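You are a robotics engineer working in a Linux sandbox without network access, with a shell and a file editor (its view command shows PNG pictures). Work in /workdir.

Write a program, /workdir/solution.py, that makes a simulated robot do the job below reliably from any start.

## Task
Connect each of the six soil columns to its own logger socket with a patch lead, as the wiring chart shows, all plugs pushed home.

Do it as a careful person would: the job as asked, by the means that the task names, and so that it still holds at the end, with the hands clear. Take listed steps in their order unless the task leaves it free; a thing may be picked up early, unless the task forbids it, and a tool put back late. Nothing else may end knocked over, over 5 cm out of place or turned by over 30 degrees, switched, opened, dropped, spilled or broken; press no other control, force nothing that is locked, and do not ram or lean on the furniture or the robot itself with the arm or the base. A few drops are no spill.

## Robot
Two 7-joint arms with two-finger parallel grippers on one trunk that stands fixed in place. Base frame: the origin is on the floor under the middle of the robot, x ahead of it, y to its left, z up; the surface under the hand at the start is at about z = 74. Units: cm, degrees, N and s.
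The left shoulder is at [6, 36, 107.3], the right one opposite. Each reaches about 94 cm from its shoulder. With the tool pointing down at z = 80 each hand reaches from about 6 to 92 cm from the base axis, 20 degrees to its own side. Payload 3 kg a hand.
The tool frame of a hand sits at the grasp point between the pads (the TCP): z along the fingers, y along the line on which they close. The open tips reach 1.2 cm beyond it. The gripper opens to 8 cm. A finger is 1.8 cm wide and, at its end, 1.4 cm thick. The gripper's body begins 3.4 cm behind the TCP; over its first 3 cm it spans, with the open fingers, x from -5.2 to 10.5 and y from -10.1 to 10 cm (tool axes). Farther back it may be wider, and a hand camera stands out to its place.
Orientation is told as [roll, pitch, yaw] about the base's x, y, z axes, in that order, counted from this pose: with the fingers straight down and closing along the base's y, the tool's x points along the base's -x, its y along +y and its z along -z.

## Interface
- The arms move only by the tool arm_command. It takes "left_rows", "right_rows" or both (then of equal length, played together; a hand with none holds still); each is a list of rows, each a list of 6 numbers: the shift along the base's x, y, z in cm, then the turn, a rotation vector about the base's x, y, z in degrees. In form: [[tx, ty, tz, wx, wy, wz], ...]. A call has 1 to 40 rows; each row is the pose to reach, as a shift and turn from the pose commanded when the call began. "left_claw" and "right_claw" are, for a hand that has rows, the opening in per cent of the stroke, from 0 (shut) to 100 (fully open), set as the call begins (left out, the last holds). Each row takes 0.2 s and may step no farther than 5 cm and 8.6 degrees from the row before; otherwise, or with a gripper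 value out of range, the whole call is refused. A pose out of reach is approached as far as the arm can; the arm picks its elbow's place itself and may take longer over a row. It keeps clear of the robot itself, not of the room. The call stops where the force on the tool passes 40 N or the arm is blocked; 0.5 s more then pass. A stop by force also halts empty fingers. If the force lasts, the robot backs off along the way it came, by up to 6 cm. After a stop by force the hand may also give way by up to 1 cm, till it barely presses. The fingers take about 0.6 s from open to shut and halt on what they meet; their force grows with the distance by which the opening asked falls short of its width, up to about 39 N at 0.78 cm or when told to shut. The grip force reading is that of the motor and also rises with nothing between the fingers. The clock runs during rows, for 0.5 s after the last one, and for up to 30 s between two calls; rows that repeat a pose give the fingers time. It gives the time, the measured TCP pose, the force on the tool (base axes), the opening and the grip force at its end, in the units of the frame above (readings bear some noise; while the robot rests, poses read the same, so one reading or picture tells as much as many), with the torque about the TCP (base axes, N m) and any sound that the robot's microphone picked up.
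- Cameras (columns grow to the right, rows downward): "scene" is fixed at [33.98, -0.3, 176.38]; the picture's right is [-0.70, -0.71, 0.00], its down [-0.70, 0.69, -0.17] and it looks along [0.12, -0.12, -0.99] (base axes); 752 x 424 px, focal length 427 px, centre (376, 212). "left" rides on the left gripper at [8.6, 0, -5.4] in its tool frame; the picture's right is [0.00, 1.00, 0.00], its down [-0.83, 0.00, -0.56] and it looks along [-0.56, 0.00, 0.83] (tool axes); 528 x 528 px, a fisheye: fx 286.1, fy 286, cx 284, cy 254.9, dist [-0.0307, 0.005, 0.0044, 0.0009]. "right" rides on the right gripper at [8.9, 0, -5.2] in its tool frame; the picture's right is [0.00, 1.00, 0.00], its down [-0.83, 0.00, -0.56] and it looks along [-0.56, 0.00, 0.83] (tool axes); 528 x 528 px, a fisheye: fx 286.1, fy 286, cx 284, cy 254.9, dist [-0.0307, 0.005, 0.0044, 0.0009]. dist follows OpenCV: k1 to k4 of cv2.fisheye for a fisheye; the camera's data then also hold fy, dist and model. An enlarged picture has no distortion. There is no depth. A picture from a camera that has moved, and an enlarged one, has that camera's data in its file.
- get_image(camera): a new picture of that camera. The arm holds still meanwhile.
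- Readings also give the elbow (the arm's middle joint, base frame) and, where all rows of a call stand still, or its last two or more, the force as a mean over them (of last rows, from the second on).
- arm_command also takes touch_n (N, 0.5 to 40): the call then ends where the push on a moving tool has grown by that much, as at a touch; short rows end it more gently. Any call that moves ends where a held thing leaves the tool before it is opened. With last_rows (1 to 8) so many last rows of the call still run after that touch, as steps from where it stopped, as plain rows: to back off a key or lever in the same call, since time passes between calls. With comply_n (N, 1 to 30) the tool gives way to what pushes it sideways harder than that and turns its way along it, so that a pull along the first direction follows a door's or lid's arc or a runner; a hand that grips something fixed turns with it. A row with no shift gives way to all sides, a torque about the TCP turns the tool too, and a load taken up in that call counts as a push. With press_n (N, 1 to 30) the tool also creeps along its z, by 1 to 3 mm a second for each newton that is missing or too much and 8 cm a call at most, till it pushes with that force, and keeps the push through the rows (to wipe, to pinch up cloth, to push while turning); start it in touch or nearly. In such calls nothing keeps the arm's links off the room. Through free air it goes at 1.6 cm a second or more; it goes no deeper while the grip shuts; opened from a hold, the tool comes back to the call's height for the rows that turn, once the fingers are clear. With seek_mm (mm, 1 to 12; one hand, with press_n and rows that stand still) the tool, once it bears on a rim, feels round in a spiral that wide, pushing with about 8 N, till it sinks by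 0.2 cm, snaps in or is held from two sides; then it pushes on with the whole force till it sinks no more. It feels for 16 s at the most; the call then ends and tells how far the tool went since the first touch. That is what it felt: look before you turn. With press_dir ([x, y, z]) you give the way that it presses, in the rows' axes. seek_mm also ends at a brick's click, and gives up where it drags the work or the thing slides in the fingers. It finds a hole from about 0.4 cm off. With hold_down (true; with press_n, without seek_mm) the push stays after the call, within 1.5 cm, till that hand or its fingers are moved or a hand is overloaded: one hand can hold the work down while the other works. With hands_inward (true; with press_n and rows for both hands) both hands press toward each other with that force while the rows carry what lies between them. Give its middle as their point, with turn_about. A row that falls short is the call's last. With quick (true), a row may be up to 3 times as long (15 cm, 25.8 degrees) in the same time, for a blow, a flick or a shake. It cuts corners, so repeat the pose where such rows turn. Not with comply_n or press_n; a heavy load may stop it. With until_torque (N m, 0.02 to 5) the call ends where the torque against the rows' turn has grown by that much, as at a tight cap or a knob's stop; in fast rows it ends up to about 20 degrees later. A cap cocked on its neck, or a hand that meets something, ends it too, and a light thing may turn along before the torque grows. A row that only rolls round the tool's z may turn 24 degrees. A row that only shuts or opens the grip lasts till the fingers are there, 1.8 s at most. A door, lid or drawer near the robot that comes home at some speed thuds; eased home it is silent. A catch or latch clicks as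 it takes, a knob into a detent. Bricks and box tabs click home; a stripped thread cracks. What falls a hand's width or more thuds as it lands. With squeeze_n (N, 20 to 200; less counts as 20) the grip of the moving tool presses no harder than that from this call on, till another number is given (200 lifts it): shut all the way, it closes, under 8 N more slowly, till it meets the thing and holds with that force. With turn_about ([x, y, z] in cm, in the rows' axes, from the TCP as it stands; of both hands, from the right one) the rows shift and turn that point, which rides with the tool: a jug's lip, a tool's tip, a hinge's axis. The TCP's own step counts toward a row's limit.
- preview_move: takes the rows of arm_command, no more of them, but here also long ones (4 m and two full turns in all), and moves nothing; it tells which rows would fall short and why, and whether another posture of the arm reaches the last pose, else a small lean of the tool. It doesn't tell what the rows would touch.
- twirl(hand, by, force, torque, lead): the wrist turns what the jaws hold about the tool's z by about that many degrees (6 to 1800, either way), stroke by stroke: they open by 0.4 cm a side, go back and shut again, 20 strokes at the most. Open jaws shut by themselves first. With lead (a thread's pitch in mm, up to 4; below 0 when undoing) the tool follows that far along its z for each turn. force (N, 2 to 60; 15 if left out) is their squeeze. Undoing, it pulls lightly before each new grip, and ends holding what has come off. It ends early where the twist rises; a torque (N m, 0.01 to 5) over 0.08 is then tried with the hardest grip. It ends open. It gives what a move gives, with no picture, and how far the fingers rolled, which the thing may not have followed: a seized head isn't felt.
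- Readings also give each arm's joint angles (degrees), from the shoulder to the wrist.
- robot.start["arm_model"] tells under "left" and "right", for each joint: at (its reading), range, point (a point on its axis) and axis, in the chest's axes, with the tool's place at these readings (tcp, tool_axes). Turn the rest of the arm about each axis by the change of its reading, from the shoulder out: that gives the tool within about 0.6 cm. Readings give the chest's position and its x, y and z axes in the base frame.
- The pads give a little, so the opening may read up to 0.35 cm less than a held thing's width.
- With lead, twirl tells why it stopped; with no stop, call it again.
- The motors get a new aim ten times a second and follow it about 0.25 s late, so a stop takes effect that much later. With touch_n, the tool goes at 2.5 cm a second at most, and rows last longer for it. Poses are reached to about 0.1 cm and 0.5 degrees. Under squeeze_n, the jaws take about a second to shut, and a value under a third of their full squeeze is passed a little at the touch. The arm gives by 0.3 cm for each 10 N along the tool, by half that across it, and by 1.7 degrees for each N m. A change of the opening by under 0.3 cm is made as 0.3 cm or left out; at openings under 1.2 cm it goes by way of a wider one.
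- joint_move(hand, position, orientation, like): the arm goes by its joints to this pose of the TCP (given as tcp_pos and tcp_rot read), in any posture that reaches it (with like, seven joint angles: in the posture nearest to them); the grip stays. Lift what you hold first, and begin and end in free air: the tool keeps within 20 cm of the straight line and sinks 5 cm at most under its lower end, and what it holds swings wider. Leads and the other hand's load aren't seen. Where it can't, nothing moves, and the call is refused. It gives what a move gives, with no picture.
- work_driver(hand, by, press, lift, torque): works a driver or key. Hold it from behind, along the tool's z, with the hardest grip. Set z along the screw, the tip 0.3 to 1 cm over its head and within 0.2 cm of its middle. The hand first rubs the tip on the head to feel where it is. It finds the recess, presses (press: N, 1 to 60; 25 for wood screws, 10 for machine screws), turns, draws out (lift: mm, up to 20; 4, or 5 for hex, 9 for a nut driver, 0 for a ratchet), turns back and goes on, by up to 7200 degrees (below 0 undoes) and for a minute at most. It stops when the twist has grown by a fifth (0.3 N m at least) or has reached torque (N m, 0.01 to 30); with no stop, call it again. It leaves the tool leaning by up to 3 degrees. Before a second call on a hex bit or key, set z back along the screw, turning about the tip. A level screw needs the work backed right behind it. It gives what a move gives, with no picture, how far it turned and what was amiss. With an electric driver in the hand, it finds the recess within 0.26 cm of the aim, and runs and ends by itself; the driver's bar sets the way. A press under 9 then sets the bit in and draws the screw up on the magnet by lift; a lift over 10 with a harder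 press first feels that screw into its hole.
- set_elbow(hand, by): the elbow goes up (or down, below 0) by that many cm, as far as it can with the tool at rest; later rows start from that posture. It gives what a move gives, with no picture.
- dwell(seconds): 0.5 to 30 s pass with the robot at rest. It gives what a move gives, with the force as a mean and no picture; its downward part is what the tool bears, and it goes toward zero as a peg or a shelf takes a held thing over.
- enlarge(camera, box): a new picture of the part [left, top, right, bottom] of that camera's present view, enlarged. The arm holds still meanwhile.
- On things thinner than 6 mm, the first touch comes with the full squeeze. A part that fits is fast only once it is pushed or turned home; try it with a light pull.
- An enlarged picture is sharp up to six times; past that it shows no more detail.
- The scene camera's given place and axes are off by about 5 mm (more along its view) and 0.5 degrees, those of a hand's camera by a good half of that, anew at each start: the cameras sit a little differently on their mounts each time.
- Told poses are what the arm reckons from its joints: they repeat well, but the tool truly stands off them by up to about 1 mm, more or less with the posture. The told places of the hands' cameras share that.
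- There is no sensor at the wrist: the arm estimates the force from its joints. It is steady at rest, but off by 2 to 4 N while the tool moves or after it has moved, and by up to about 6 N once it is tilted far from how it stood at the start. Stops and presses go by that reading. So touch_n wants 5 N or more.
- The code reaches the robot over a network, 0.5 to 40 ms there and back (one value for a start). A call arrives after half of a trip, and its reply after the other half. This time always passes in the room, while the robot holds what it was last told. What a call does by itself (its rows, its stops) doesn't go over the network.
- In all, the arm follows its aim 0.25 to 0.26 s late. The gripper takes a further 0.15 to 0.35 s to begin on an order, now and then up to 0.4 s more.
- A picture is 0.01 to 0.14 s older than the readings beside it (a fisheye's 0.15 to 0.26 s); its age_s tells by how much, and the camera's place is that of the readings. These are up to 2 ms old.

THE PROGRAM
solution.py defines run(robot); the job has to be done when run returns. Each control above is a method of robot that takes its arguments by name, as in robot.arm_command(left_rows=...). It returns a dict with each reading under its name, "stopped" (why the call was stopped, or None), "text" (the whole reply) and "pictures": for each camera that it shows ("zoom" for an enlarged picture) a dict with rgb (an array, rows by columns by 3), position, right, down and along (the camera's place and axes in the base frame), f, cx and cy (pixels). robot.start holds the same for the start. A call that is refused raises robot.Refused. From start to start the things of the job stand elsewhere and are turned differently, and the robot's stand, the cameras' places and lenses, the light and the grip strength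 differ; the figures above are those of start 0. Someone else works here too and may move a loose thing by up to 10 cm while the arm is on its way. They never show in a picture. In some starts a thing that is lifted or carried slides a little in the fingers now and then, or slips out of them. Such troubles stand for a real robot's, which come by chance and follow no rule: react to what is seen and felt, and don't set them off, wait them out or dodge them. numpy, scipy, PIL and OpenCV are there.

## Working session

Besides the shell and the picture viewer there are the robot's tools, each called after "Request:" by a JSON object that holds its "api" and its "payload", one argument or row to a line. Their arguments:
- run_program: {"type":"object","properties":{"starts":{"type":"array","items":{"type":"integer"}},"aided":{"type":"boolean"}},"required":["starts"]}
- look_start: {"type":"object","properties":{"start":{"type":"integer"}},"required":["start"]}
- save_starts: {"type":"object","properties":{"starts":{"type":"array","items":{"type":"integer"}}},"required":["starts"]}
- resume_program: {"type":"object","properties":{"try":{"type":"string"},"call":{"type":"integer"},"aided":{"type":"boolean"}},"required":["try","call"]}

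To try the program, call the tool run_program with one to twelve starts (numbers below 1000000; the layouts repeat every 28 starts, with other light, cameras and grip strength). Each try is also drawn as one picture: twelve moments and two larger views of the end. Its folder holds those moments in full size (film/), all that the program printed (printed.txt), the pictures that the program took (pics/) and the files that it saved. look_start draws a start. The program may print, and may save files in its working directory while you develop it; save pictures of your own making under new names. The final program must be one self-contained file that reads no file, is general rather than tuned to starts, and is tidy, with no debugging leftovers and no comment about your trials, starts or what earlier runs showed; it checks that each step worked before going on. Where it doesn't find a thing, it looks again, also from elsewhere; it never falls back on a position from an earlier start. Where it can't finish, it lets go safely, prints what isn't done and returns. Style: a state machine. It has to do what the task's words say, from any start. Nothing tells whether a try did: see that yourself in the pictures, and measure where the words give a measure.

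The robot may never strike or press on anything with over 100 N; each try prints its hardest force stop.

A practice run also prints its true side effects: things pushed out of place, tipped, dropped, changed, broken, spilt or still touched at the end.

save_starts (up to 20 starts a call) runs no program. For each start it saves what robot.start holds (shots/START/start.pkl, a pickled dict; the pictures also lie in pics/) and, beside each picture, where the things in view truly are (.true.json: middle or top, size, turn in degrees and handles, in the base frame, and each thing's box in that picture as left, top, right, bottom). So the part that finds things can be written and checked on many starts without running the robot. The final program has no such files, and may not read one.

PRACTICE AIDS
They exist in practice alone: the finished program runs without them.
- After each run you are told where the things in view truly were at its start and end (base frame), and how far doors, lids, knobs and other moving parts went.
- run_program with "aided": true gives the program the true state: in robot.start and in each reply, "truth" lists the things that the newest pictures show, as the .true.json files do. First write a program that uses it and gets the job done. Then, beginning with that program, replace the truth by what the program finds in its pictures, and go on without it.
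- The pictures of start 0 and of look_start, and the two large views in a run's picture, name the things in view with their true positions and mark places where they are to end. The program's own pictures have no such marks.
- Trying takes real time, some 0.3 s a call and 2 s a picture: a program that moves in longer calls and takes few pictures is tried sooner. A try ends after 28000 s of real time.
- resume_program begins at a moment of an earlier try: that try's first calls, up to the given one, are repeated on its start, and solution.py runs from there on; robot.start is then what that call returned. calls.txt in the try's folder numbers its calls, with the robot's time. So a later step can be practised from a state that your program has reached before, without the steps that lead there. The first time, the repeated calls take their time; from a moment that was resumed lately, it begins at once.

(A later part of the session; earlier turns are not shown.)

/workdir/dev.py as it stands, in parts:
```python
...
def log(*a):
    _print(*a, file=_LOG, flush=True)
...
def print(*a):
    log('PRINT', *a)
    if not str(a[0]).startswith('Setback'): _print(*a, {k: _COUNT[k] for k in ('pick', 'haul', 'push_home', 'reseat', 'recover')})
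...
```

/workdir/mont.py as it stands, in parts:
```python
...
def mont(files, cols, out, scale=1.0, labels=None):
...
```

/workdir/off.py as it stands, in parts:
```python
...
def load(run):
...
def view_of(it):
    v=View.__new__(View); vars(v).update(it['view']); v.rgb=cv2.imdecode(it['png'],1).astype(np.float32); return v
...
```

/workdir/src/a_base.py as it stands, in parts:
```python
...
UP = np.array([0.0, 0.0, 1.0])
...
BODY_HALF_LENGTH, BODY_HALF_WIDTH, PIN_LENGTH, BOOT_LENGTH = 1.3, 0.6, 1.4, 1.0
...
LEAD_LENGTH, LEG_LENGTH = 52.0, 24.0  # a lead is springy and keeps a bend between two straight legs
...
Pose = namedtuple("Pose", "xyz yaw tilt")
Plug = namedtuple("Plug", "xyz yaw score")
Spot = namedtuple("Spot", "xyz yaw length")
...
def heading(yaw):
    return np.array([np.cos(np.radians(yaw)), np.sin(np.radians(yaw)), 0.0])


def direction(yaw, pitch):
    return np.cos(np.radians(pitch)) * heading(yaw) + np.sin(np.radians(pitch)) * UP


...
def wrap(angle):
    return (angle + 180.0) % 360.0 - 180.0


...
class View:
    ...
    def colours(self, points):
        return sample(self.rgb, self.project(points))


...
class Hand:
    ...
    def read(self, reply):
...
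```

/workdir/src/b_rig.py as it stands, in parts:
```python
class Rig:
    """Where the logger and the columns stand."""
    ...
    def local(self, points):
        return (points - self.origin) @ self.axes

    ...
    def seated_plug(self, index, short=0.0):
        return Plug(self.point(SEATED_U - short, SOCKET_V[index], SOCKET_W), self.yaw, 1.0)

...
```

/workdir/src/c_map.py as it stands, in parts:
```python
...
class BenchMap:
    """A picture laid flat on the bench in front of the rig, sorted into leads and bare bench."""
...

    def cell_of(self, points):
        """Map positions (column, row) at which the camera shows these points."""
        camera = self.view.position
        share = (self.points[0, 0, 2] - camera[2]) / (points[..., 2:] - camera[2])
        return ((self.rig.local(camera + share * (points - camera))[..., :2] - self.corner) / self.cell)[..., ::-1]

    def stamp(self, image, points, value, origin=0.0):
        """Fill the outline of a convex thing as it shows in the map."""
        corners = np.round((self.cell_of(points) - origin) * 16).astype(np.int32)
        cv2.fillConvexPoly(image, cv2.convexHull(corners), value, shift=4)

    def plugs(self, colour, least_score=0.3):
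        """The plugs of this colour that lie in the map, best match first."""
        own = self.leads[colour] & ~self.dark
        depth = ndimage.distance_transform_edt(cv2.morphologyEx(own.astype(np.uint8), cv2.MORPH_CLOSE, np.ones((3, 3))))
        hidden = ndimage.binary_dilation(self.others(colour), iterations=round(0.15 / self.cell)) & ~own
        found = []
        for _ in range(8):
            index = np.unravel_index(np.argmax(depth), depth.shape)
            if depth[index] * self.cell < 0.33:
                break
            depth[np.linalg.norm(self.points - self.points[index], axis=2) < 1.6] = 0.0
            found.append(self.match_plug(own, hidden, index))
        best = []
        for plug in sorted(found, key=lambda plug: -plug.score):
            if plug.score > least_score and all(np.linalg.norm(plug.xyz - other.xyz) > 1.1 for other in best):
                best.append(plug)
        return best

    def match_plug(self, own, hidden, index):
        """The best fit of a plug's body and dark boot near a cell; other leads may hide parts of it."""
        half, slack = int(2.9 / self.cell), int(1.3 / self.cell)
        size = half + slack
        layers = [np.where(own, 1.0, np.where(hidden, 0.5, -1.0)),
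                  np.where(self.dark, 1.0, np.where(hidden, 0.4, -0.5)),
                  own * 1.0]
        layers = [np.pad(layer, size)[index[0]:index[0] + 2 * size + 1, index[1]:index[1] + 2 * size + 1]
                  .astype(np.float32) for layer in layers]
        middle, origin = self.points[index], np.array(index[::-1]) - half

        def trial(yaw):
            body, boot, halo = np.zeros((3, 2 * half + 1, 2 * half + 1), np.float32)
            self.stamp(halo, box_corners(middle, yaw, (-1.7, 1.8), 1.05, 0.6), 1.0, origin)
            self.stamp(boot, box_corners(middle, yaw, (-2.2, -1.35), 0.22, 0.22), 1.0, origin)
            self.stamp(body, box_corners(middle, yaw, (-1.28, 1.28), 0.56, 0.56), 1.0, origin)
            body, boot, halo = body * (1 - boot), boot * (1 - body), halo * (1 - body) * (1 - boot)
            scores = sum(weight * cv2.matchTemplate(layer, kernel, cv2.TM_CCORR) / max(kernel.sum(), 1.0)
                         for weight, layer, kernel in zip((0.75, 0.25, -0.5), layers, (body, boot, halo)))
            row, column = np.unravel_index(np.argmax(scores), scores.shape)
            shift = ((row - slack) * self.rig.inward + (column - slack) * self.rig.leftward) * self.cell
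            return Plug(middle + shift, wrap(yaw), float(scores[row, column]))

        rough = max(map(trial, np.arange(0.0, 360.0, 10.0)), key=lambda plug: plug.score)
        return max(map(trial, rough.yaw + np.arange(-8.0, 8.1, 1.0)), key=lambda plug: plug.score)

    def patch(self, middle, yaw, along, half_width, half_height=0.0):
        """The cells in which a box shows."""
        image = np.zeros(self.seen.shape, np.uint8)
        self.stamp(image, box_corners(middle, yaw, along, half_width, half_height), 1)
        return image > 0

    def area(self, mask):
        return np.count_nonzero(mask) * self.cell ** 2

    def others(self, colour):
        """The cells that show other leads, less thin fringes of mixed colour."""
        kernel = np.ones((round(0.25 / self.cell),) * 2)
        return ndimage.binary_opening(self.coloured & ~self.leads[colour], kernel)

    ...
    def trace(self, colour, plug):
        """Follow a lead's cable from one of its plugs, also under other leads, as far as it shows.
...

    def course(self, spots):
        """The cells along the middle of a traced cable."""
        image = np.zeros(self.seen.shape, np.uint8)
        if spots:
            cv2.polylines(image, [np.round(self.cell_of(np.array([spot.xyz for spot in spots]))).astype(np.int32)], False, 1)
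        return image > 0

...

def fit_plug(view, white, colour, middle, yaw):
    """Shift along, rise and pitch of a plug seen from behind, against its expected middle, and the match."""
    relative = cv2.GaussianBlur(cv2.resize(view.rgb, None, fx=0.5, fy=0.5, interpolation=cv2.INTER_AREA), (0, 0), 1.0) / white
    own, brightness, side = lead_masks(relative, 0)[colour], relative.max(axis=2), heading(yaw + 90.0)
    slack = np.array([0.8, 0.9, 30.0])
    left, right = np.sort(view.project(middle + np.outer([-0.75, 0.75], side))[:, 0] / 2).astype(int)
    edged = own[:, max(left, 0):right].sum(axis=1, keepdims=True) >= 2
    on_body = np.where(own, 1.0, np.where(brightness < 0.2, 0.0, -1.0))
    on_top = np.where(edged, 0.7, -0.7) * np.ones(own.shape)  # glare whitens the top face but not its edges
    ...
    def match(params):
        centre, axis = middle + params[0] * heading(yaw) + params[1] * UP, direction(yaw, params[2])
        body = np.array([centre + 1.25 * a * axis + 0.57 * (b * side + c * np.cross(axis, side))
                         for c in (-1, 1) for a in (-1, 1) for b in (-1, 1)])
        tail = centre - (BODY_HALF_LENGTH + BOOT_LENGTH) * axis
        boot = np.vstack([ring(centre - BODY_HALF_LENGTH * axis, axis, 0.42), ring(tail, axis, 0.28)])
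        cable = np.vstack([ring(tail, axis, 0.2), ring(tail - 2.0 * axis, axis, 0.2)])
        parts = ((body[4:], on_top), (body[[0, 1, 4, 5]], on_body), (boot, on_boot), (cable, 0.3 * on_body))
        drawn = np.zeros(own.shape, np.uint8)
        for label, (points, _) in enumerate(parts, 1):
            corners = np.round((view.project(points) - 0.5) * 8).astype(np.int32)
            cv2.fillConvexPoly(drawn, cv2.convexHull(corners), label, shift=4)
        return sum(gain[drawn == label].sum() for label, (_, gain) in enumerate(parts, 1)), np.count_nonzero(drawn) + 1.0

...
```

View /workdir/v/a.png

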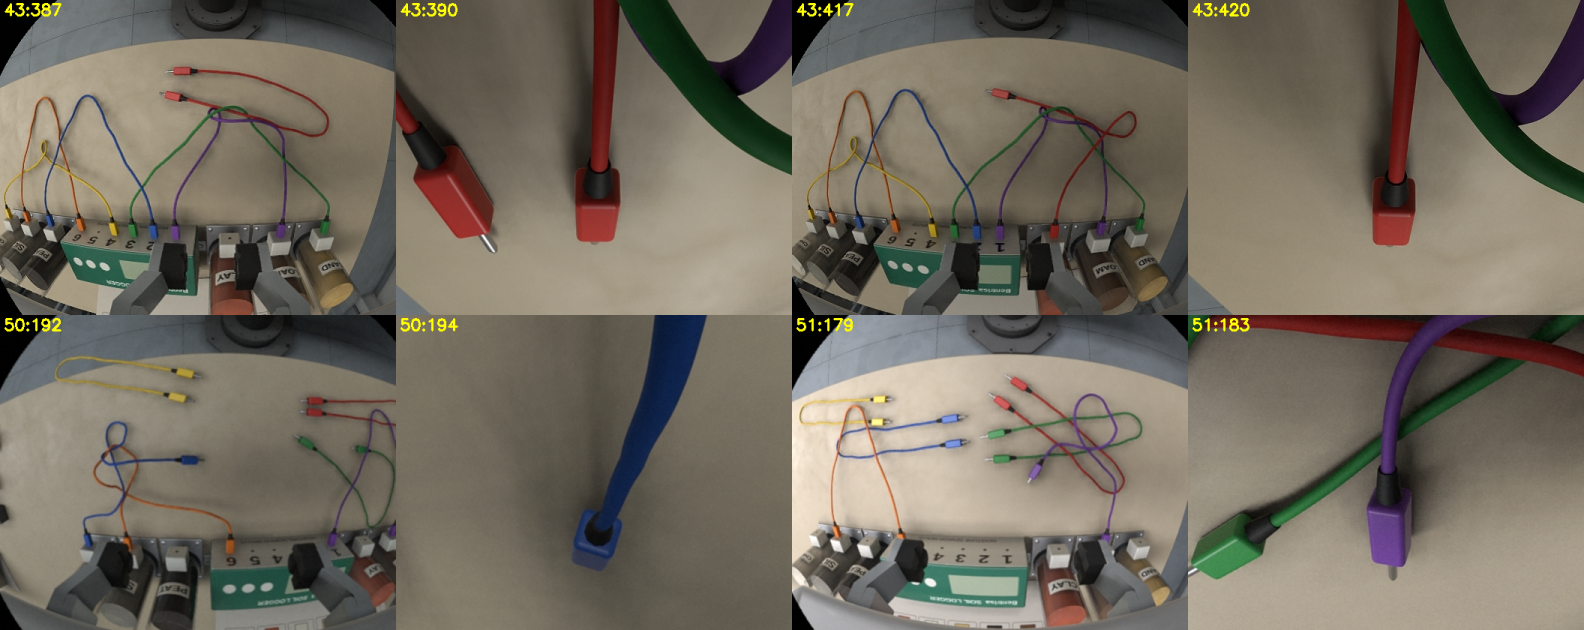

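```bash
cd /workdir && python3 - <<'E'
def edit(p,pairs):
    s=open(p).read()
    for a,b in pairs:
        assert s.count(a)==1,(p,a,s.count(a))
        s=s.replace(a,b)
    open(p,'w').write(s)
def between(p,a,b):
    s=open(p).read(); i=s.index(a); return s[i:s.index(b,i)]
edit('src/a_base.py',[('Plug = namedtuple("Plug", "xyz yaw score")','Plug = namedtuple("Plug", "xyz yaw score pitch", defaults=(1.0, 0.0))')])
edit('src/b_rig.py',[('SOCKET_W), self.yaw, 1.0)','SOCKET_W), self.yaw)')])
p='src/c_map.py'
edit(p,[
('def plugs(self, colour, least_score=0.3):','def plugs(self, colour, least_score=0.3, pitches=(0.0,)):'),
('found.append(self.match_plug(own, hidden, index))','found.append(self.match_plug(own, hidden, index, pitches))'),
(between(p,'    def cell_of(','    def stamp('),'''    def in_line(self, points, z):
        """The places at this height that show where these points do."""
        camera = self.view.position
        return camera + (z - camera[2]) / (points[..., 2:] - camera[2]) * (points - camera)

    def cell_of(self, points):
        """Map positions (column, row) at which the camera shows these points."""
        return ((self.rig.local(self.in_line(points, self.points[0, 0, 2]))[..., :2] - self.corner) / self.cell)[..., ::-1]

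'''),
('''    def match_plug(self, own, hidden, index):
        """The best fit of a plug's body and dark boot near a cell; other leads may hide parts of it."""''',
'''    def match_plug(self, own, hidden, index, pitches):
        """The best fit of a plug's body and dark boot near a cell. Other leads may hide parts of it, and
        a cable that is held up may tip it onto its nose."""'''),
(between(p,'        middle, origin = self.points[index]','    def patch('),'''        middle, origin = self.points[index], np.array(index[::-1]) - half

        def trial(yaw, pitch):
            slope = abs(np.sin(np.radians(pitch)))
            z = middle[2] + max(BODY_HALF_LENGTH * slope, (BODY_HALF_LENGTH + PIN_LENGTH) * slope - 0.45)
            centre, axis = self.in_line(middle, z), direction(yaw, pitch)
            body, boot, halo = np.zeros((3, 2 * half + 1, 2 * half + 1), np.float32)
            self.stamp(halo, box_corners(centre, axis, (-1.7, 1.8), 1.05, 0.6), 1.0, origin)
            self.stamp(boot, box_corners(centre, axis, (-2.2, -1.35), 0.22, 0.22), 1.0, origin)
            self.stamp(body, box_corners(centre, axis, (-1.28, 1.28), 0.56, 0.56), 1.0, origin)
            from_behind = (centre - self.view.position) @ axis > BODY_HALF_LENGTH
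            body, boot, halo = body * (1 - boot), boot * (1 - body * (not from_behind)), halo * (1 - body) * (1 - boot)
            scores = sum(weight * cv2.matchTemplate(layer, kernel, cv2.TM_CCORR) / max(kernel.sum(), 1.0)
                         for weight, layer, kernel in zip((0.75, 0.25, -0.5), layers, (body, boot, halo)))
            row, column = np.unravel_index(np.argmax(scores), scores.shape)
            shift = ((row - slack) * self.rig.inward + (column - slack) * self.rig.leftward) * self.cell
            return Plug(self.in_line(middle + shift, z), wrap(yaw), float(scores[row, column]) - 0.003 * abs(pitch), pitch)

        def best_of(yaws, pitches):
            return max((trial(yaw, pitch) for yaw, pitch in product(yaws, pitches)), key=lambda plug: plug.score)

        best = best_of(np.arange(0.0, 360.0, 10.0), pitches[::2])
        best = best_of(best.yaw + np.arange(-8.0, 8.1, 4.0), pitches)
        return best_of(best.yaw + np.arange(-3.0, 3.1, 1.0), [best.pitch])

'''),
('self.stamp(image, box_corners(middle, yaw, along, half_width, half_height), 1)','self.stamp(image, box_corners(middle, heading(yaw), along, half_width, half_height), 1)'),
(between(p,'    def course(','def fit_plug('),'''    def crossings(self, colour, plugs):
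        """For each lead, the places (rig frame) where it lies over the legs that run from these plugs."""
        course = np.zeros(self.seen.shape, np.uint8)
        for plug in plugs:
            leg = [plug.xyz] + [spot.xyz for spot in self.trace(colour, plug) if spot.length < LEAD_LENGTH / 2]
            cv2.polylines(course, [np.round(self.cell_of(np.array(leg))).astype(np.int32)], False, 1)
        return {other: self.rig.local(self.points[mask & (course > 0)]) for other, mask in self.leads.items()}

    def clutter(self, colour, spots):
        """For each spot of a cable, the offsets of the nearby cells that show anything but this stretch of it."""
        shown = self.coloured | self.dark
        things, foreign = self.points[shown], self.others(colour)[shown]
        tree, line = cKDTree(things), np.array([spot.xyz for spot in spots])
        for k, spot in enumerate(spots):
            near = tree.query_ball_point(spot.xyz, 3.4)
            distances = np.linalg.norm(things[near][:, None] - line, axis=2)
            aside = np.abs(np.arange(len(line)) - k)
            other_strand = np.any((distances < 0.4) & (aside > 12), axis=1)
            yield things[near][foreign[near] | other_strand | (distances[:, aside < 5].min(axis=1) > 0.55)] - spot.xyz


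def cross_axes(axis):
    """The level and the upward direction at right angles to an axis."""
    side = np.cross(UP, axis) / np.linalg.norm(axis[:2])
    return side, np.cross(axis, side)


def box_corners(middle, axis, along, half_width, half_height):
    side, top = cross_axes(axis)
    return np.array([middle + a * axis + b * side + c * top
                     for c in (-half_height, half_height) for a in along for b in (-half_width, half_width)])


def ring(middle, axis, radius):
    side, top = cross_axes(axis)
    turns = np.radians(np.arange(0, 360, 30))[:, None]
    return middle + radius * (np.cos(turns) * side + np.sin(turns) * top)


'''),
('''        body = np.array([centre + 1.25 * a * axis + 0.57 * (b * side + c * np.cross(axis, side))
                         for c in (-1, 1) for a in (-1, 1) for b in (-1, 1)])
''','''        body = box_corners(centre, axis, (-1.25, 1.25), 0.57, 0.57)
'''),
])
E
cat > t24.py <<'E'
from t15 import *
import re
PIT=(0.0,-8.0,-16.0,-24.0,-32.0,-40.0)
def close_of(p):
    rig=Rig(*p['note']['rig']); v=view_of(p); pt=p['xyz']-8*UP; u,vv,_=rig.local(pt)
    return BenchMap(v,rig,p['note']['white'][p['hand']],(u-5,min(u+5,1)),(vv-5,vv+5),0.05),pt
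if __name__=='__main__':
  for d in sys.argv[1:]:
    L=open(f'runs/{d}/log.txt').read().split('\n')
    for p in load('runs/'+d):
        if not p['tag'].startswith('close_map<pick'): continue
        b,pt=close_of(p); c=p['note']['colour']; t=time.time()
        f=[[x for x in b.plugs(c,pitches=q) if np.linalg.norm(x.xyz-pt)<2.5][:1] for q in ((0.0,),PIT)]
        i=next(k for k,l in enumerate(L) if l.startswith(f"#{p['n']} "))
        nxt=next((l.strip()[:60] for l in L[i:] if 'fit_plug' in l or 'SETBACK' in l),'')
        print(d[-2:],p['n'],c[:2],*[f'[{(x[0].xyz-pt)@heading(p["yaw"]):.1f} y{wrap(x[0].yaw-p["yaw"]):.0f} p{x[0].pitch:.0f} s{x[0].score:.2f}]' if x else None for x in f],nxt,f'{time.time()-t:.1f}')
E
python3 t24.py 016_start43 016_start50 016_start51
```

```text
43 44 or [0.4 y3 p0 s0.79] [0.1 y2 p-8 s0.82] fit_plug ([-0.12, 0.09, 4.97], 0.59) 1.2
43 68 or [0.3 y2 p0 s0.79] [-0.0 y2 p-8 s0.82] !! SETBACK the fingers closed to 1.41 cm, not on the orange  1.2
43 79 or [0.3 y0 p0 s0.79] [0.1 y0 p-8 s0.81] !! SETBACK the fingers closed to 1.44 cm, not on the orange  1.2
43 105 or [0.4 y2 p0 s0.76] [0.2 y1 p-8 s0.81] !! SETBACK the fingers met something on the way down 0.7
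43 115 or [0.5 y2 p0 s0.81] [0.3 y2 p-8 s0.83] !! SETBACK the fingers met something on the way down 1.3
43 139 or [0.9 y3 p0 s0.64] [0.3 y0 p-16 s0.77] fit_plug ([-0.25, -0.03, -3.92], 0.64) 0.6
43 190 pu [0.7 y-4 p0 s0.85] [0.7 y-4 p0 s0.85] fit_plug ([-0.34, 0.14, 3.68], 0.57) 1.3
43 211 pu [0.4 y-0 p0 s0.57] [0.1 y-0 p-8 s0.64] !! SETBACK the fingers met something on the way down 1.3
43 220 pu [0.6 y-0 p0 s0.56] [0.2 y2 p-8 s0.64] fit_plug ([-0.19, -0.11, -3.07], 0.60) 0.7
43 244 gr [0.3 y-2 p0 s0.75] [-0.1 y-1 p-8 s0.80] fit_plug ([0.13, 0.08, 1.39], 0.63) 1.9
43 266 gr [0.3 y2 p0 s0.77] [-0.0 y2 p-8 s0.82] fit_plug ([0.05, 0.17, 1.17], 0.59) 1.3
43 289 ye [0.4 y2 p0 s0.78] [0.1 y2 p-8 s0.83] !! SETBACK the right hand did not get to [ 54.9 -35.8  76.6] 2.6
43 301 ye [0.3 y-0 p0 s0.78] [0.2 y1 p-8 s0.79] fit_plug ([-0.16, -0.18, 5.21], 0.67) 1.3
43 324 ye [0.5 y2 p0 s0.80] [0.2 y2 p-8 s0.84] fit_plug ([-0.17, 0.11, 0.21], 0.59) 1.3
43 346 bl [0.3 y-3 p0 s0.77] [0.1 y-3 p-8 s0.78] fit_plug ([0.02, 0.21, 1.43], 0.67) 2.6
43 367 bl [0.3 y0 p0 s0.76] [0.0 y1 p-8 s0.77] fit_plug ([-0.2, 0.21, 0.99], 0.60) 1.2
43 390 re None [-0.7 y-1 p-24 s0.62] !! SETBACK the red plug is no longer where it was seen 1.2
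43 398 re [0.3 y0 p0 s0.81] [0.1 y0 p-8 s0.85] fit_plug ([0.07, 0.1, 1.23], 0.66) 2.6
43 420 re [0.2 y7 p0 s0.32] [-0.0 y-1 p-24 s0.63] !! SETBACK the red plug is no longer where it was seen 0.7
43 429 re None [-0.0 y2 p-24 s0.64] !! SETBACK the red plug is no longer where it was seen 0.7
50 30 or [0.1 y3 p0 s0.79] [-0.1 y3 p-8 s0.81] fit_plug ([0.01, 0.16, 1.18], 0.51) 2.6
50 51 or [0.3 y-2 p0 s0.79] [0.0 y-2 p-8 s0.81] fit_plug ([0.02, -0.01, 1.08], 0.62) 0.6
50 88 pu [0.3 y2 p0 s0.73] [-0.0 y1 p-8 s0.80] fit_plug ([-0.01, 0.09, 0.81], 0.66) 1.3
50 109 pu [0.2 y1 p0 s0.74] [-0.1 y2 p-8 s0.79] fit_plug ([-0.0, 0.13, 1.12], 0.61) 1.3
50 131 bl [0.1 y2 p0 s0.73] [-0.1 y3 p-8 s0.75] fit_plug ([-0.04, 0.01, 0.11], 0.59) 2.0
50 194 bl None None !! SETBACK the blue plug is no longer where it was seen 2.6
50 201 bl None None !! SETBACK the blue plug is no longer where it was seen 2.5
50 222 bl None None !! SETBACK the blue plug is no longer where it was seen 2.4
50 230 gr [0.4 y-3 p0 s0.71] [0.0 y-2 p-8 s0.77] fit_plug ([-0.1, 0.14, 0.92], 0.57) 0.6
50 252 gr [0.1 y-0 p0 s0.72] [-0.2 y1 p-8 s0.76] fit_plug ([0.2, 0.18, 0.94], 0.61) 1.2
50 287 re [0.2 y0 p0 s0.75] [-0.1 y1 p-8 s0.83] fit_plug ([0.01, 0.17, 0.62], 0.66) 1.9
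50 309 re [0.2 y1 p0 s0.78] [-0.1 y1 p-8 s0.83] fit_plug ([-0.23, 0.17, 0.57], 0.58) 1.3
50 332 ye [0.3 y0 p0 s0.79] [-0.0 y1 p-8 s0.82] fit_plug ([-0.05, 0.09, 0.71], 0.54) 2.5
50 354 ye [0.1 y0 p0 s0.80] [-0.1 y-1 p-8 s0.82] fit_plug ([-0.04, 0.03, 1.05], 0.56) 1.3
50 502 bl None [-0.2 y1 p-24 s0.53] !! SETBACK the blue plug is no longer where it was seen 0.6
50 511 bl None [-0.1 y0 p-24 s0.53] !! SETBACK the blue plug is no longer where it was seen 0.6
51 43 or [0.4 y-1 p0 s0.85] [0.4 y-1 p0 s0.85] fit_plug ([0.02, 0.0, 9.21], 0.67) 1.3
51 68 or [0.7 y1 p0 s0.82] [0.5 y-0 p-8 s0.83] fit_plug ([-0.26, 0.09, -0.02], 0.61) 0.6
51 111 pu [0.4 y8 p0 s0.74] [0.4 y8 p0 s0.74] fit_plug ([-0.11, 0.0, 2.74], 0.69) 1.3
51 148 pu [0.4 y6 p0 s0.62] [0.1 y-3 p-8 s0.68] fit_plug ([-0.67, 1.07, 45.82], 0.57) 1.9
51 183 pu [0.2 y-7 p0 s0.64] [-0.0 y-5 p-8 s0.64] !! SETBACK the fingers met something on the way down 1.3
51 207 pu [0.3 y1 p0 s0.87] [0.3 y1 p0 s0.87] fit_plug ([0.17, 0.25, 12.3], 0.68) 1.3
51 232 bl [0.2 y4 p0 s0.74] [-0.1 y4 p-8 s0.76] fit_plug ([0.05, 0.12, 1.56], 0.62) 1.8
51 253 bl [0.3 y-2 p0 s0.77] [0.0 y-1 p-8 s0.79] fit_plug ([0.05, 0.06, 0.94], 0.65) 1.2
51 276 re [0.2 y0 p0 s0.74] [-0.1 y0 p-8 s0.80] fit_plug ([0.1, 0.09, 5.02], 0.66) 1.2
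51 299 re [0.3 y-1 p0 s0.80] [-0.0 y-1 p-8 s0.83] fit_plug ([0.33, 0.05, 1.45], 0.59) 1.2
51 327 gr [-0.1 y-3 p0 s0.79] [-0.5 y0 p-8 s0.80] !! SETBACK another lead has come up with the green plug 1.3
51 342 gr [0.4 y-2 p0 s0.76] [0.0 y-1 p-8 s0.81] fit_plug ([-0.05, 0.09, 1.48], 0.63) 1.9
51 364 gr [0.1 y-7 p0 s0.52] [0.1 y-7 p0 s0.52] fit_plug ([0.32, -0.16, 11.81], 0.64) 0.7
51 388 ye [0.2 y1 p0 s0.81] [-0.1 y1 p-8 s0.83] fit_plug ([0.05, 0.1, 1.83], 0.63) 2.6
51 409 ye [0.2 y-2 p0 s0.80] [0.0 y-2 p-8 s0.83] fit_plug ([-0.02, 0.15, 0.31], 0.63) 1.4
```

```bash
cd /workdir && cat > t25.py <<'E'
from t24 import *
ims=[];names=[]
for a in sys.argv[1:]:
    r,ns=a.split(':'); P={p['n']:p for p in load('runs/'+r)}
    for n in map(int,ns.split(',')):
        p=P[n]; b,pt=close_of(p); c=p['note']['colour']
        im=bgr(b.view.colours(b.points)*1.3); m=np.full_like(im,200); m[b.leads[c]]=(0,200,0); m[b.dark]=0
        im=cv2.resize(im,None,fx=2,fy=2); m=cv2.resize(m,None,fx=2,fy=2,interpolation=cv2.INTER_NEAREST); txt=''
        for q,col in (((0.0,),(255,0,0)),(PIT,(0,0,255))):
            f=[x for x in b.plugs(c,least_score=0.0,pitches=q) if np.linalg.norm(x.xyz-pt)<3.5][:1]
            for x in f:
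                ax=direction(x.yaw,x.pitch); txt+=f' p{x.pitch:.0f} {x.score:.2f}'
                for box in (box_corners(x.xyz,ax,(-1.28,1.28),.56,.56),box_corners(x.xyz,ax,(-2.2,-1.35),.22,.22)):
                    cv2.polylines(m,[cv2.convexHull(np.round(b.cell_of(box)*2+.5).astype(np.int32))],True,col,1)
        ims.append(np.vstack([im[80:-80,80:-80],m[80:-80,80:-80]])); names.append(f'{n}{txt}')
mont(ims,6,'v/a.png',1.0,names)
E
python3 t25.py 016_start43:266,139,420 016_start50:194,201,502
```

```text
(no output)
```

View /workdir/v/a.png

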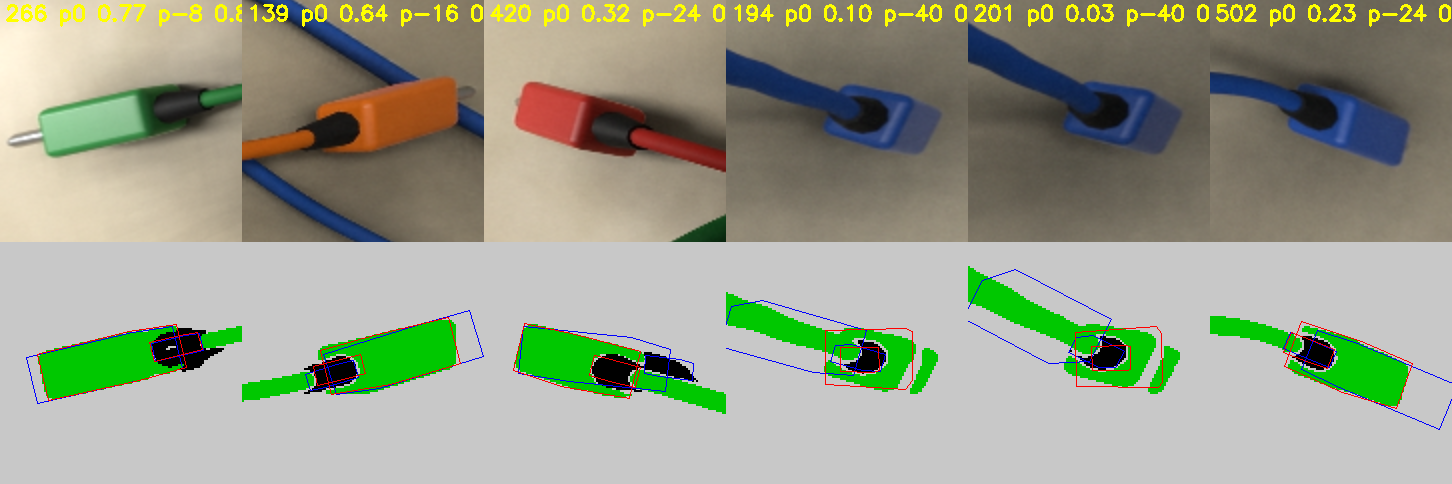

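```bash
cd /workdir && cat > ed.py <<'E'
def edit(p,pairs):
    s=open(p).read()
    for a,b in pairs:
        assert s.count(a)==1,(p,a,s.count(a))
        s=s.replace(a,b)
    open(p,'w').write(s)
def between(p,a,b):
    s=open(p).read(); i=s.index(a); return s[i:s.index(b,i)]
E
python3 - <<'E'
from ed import *
p='src/c_map.py'
edit(p,[(between(p,'            body, boot, halo = np.zeros','            scores = sum(weight'),'''            body, boot, core, halo = np.zeros((4, 2 * half + 1, 2 * half + 1), np.float32)
            self.stamp(halo, box_corners(centre, axis, (-1.7, 1.8), 1.05, 0.6), 1.0, origin)
            self.stamp(body, box_corners(centre, axis, (-1.25, 1.25), 0.56, 0.54), 1.0, origin)
            self.stamp(boot, boot_outline(centre, axis), 1.0, origin)
            self.stamp(core, box_corners(centre, axis, (-2.1, -1.35), 0.22, 0.22), 1.0, origin)
            if (centre - self.view.position) @ axis < BODY_HALF_LENGTH:
                boot, core = core, core * (1 - body)
            body, halo = body * (1 - boot), halo * (1 - body) * (1 - boot)
'''),
('layers, (body, boot, halo)))','layers, (body, core, halo)))'),
('def fit_plug(','''def boot_outline(middle, axis):
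    return np.vstack([ring(middle - BODY_HALF_LENGTH * axis, axis, 0.42),
                      ring(middle - (BODY_HALF_LENGTH + BOOT_LENGTH) * axis, axis, 0.28)])


def fit_plug('''),
('''        boot = np.vstack([ring(centre - BODY_HALF_LENGTH * axis, axis, 0.42), ring(tail, axis, 0.28)])
''',''),
('(boot, on_boot), (cable','(boot_outline(centre, axis), on_boot), (cable'),
])
E
python3 t24.py 016_start43 016_start50 016_start51 | cut -c1-125 | awk 'NR%2==1 || /SETBACK/'
```

```text
43 44 or [0.2 y3 p0 s0.91] [0.2 y3 p0 s0.91] fit_plug ([-0.12, 0.09, 4.97], 0.59) 1.6
43 68 or [0.2 y1 p0 s0.93] [0.2 y1 p0 s0.93] !! SETBACK the fingers closed to 1.41 cm, not on the orange  1.7
43 79 or [0.3 y-1 p0 s0.90] [0.3 y-1 p0 s0.90] !! SETBACK the fingers closed to 1.44 cm, not on the orange  1.7
43 105 or [0.4 y1 p0 s0.88] [0.4 y1 p0 s0.88] !! SETBACK the fingers met something on the way down 0.7
43 115 or [0.5 y2 p0 s0.93] [0.5 y2 p0 s0.93] !! SETBACK the fingers met something on the way down 1.5
43 190 pu [0.6 y-3 p0 s0.90] [0.6 y-3 p0 s0.90] fit_plug ([-0.34, 0.14, 3.68], 0.57) 1.6
43 211 pu [0.3 y-0 p0 s0.70] [0.1 y-2 p-8 s0.75] !! SETBACK the fingers met something on the way down 1.6
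43 220 pu [0.4 y2 p0 s0.69] [0.2 y1 p-8 s0.77] fit_plug ([-0.19, -0.11, -3.07], 0.60) 0.8
43 266 gr [0.1 y1 p0 s0.91] [0.1 y1 p0 s0.91] fit_plug ([0.05, 0.17, 1.17], 0.59) 1.8
43 289 ye [0.3 y2 p0 s0.91] [0.3 y2 p0 s0.91] !! SETBACK the right hand did not get to [ 54.9 -35.8  76.6] 3.5
43 301 ye [0.4 y-0 p0 s0.85] [0.4 y-0 p0 s0.85] fit_plug ([-0.16, -0.18, 5.21], 0.67) 1.7
43 346 bl [0.2 y-3 p0 s0.89] [0.2 y-3 p0 s0.89] fit_plug ([0.02, 0.21, 1.43], 0.67) 3.4
43 390 re [0.4 y1 p0 s0.38] [-0.7 y-0 p-24 s0.72] !! SETBACK the red plug is no longer where it was seen 1.8
43 420 re [1.2 y-4 p0 s0.36] [-0.1 y-2 p-24 s0.74] !! SETBACK the red plug is no longer where it was seen 0.8
43 429 re [1.2 y0 p0 s0.36] [-0.1 y1 p-24 s0.74] !! SETBACK the red plug is no longer where it was seen 0.8
50 30 or [0.0 y3 p0 s0.91] [0.0 y3 p0 s0.91] fit_plug ([0.01, 0.16, 1.18], 0.51) 3.4
50 88 pu [0.2 y1 p0 s0.87] [-0.1 y0 p-8 s0.88] fit_plug ([-0.01, 0.09, 0.81], 0.66) 1.6
50 131 bl [0.0 y2 p0 s0.84] [0.0 y2 p0 s0.84] fit_plug ([-0.04, 0.01, 0.11], 0.59) 2.4
50 194 bl None [-0.7 y-1 p-40 s0.32] !! SETBACK the blue plug is no longer where it was seen 3.0
50 201 bl None None !! SETBACK the blue plug is no longer where it was seen 3.2
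50 222 bl None None !! SETBACK the blue plug is no longer where it was seen 3.3
50 230 gr [0.1 y-2 p0 s0.83] [-0.1 y-1 p-8 s0.84] fit_plug ([-0.1, 0.14, 0.92], 0.57) 0.8
50 287 re [0.0 y1 p0 s0.88] [-0.1 y1 p-8 s0.90] fit_plug ([0.01, 0.17, 0.62], 0.66) 2.4
50 332 ye [0.2 y0 p0 s0.91] [0.2 y0 p0 s0.91] fit_plug ([-0.05, 0.09, 0.71], 0.54) 3.2
50 502 bl [1.0 y1 p0 s0.31] [-0.2 y1 p-24 s0.65] !! SETBACK the blue plug is no longer where it was seen 0.8
50 511 bl [1.1 y2 p0 s0.31] [-0.1 y-1 p-24 s0.65] !! SETBACK the blue plug is no longer where it was seen 0.9
51 43 or [0.4 y-1 p0 s0.92] [0.4 y-1 p0 s0.92] fit_plug ([0.02, 0.0, 9.21], 0.67) 1.6
51 111 pu [0.4 y7 p0 s0.79] [0.4 y7 p0 s0.79] fit_plug ([-0.11, 0.0, 2.74], 0.69) 1.7
51 183 pu [0.2 y-5 p0 s0.74] [0.2 y-5 p0 s0.74] !! SETBACK the fingers met something on the way down 1.6
51 232 bl [0.1 y4 p0 s0.84] [0.1 y4 p0 s0.84] fit_plug ([0.05, 0.12, 1.56], 0.62) 2.4
51 276 re [0.1 y-1 p0 s0.86] [-0.1 y-1 p-8 s0.87] fit_plug ([0.1, 0.09, 5.02], 0.66) 1.7
51 327 gr [-0.2 y-2 p0 s0.89] [-0.2 y-2 p0 s0.89] !! SETBACK another lead has come up with the green plug 1.7
51 364 gr [-0.0 y-5 p0 s0.59] [-0.0 y-5 p0 s0.59] fit_plug ([0.32, -0.16, 11.81], 0.64) 0.7
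51 409 ye [0.2 y-2 p0 s0.92] [0.2 y-2 p0 s0.92] fit_plug ([-0.02, 0.15, 0.31], 0.63) 1.7
```

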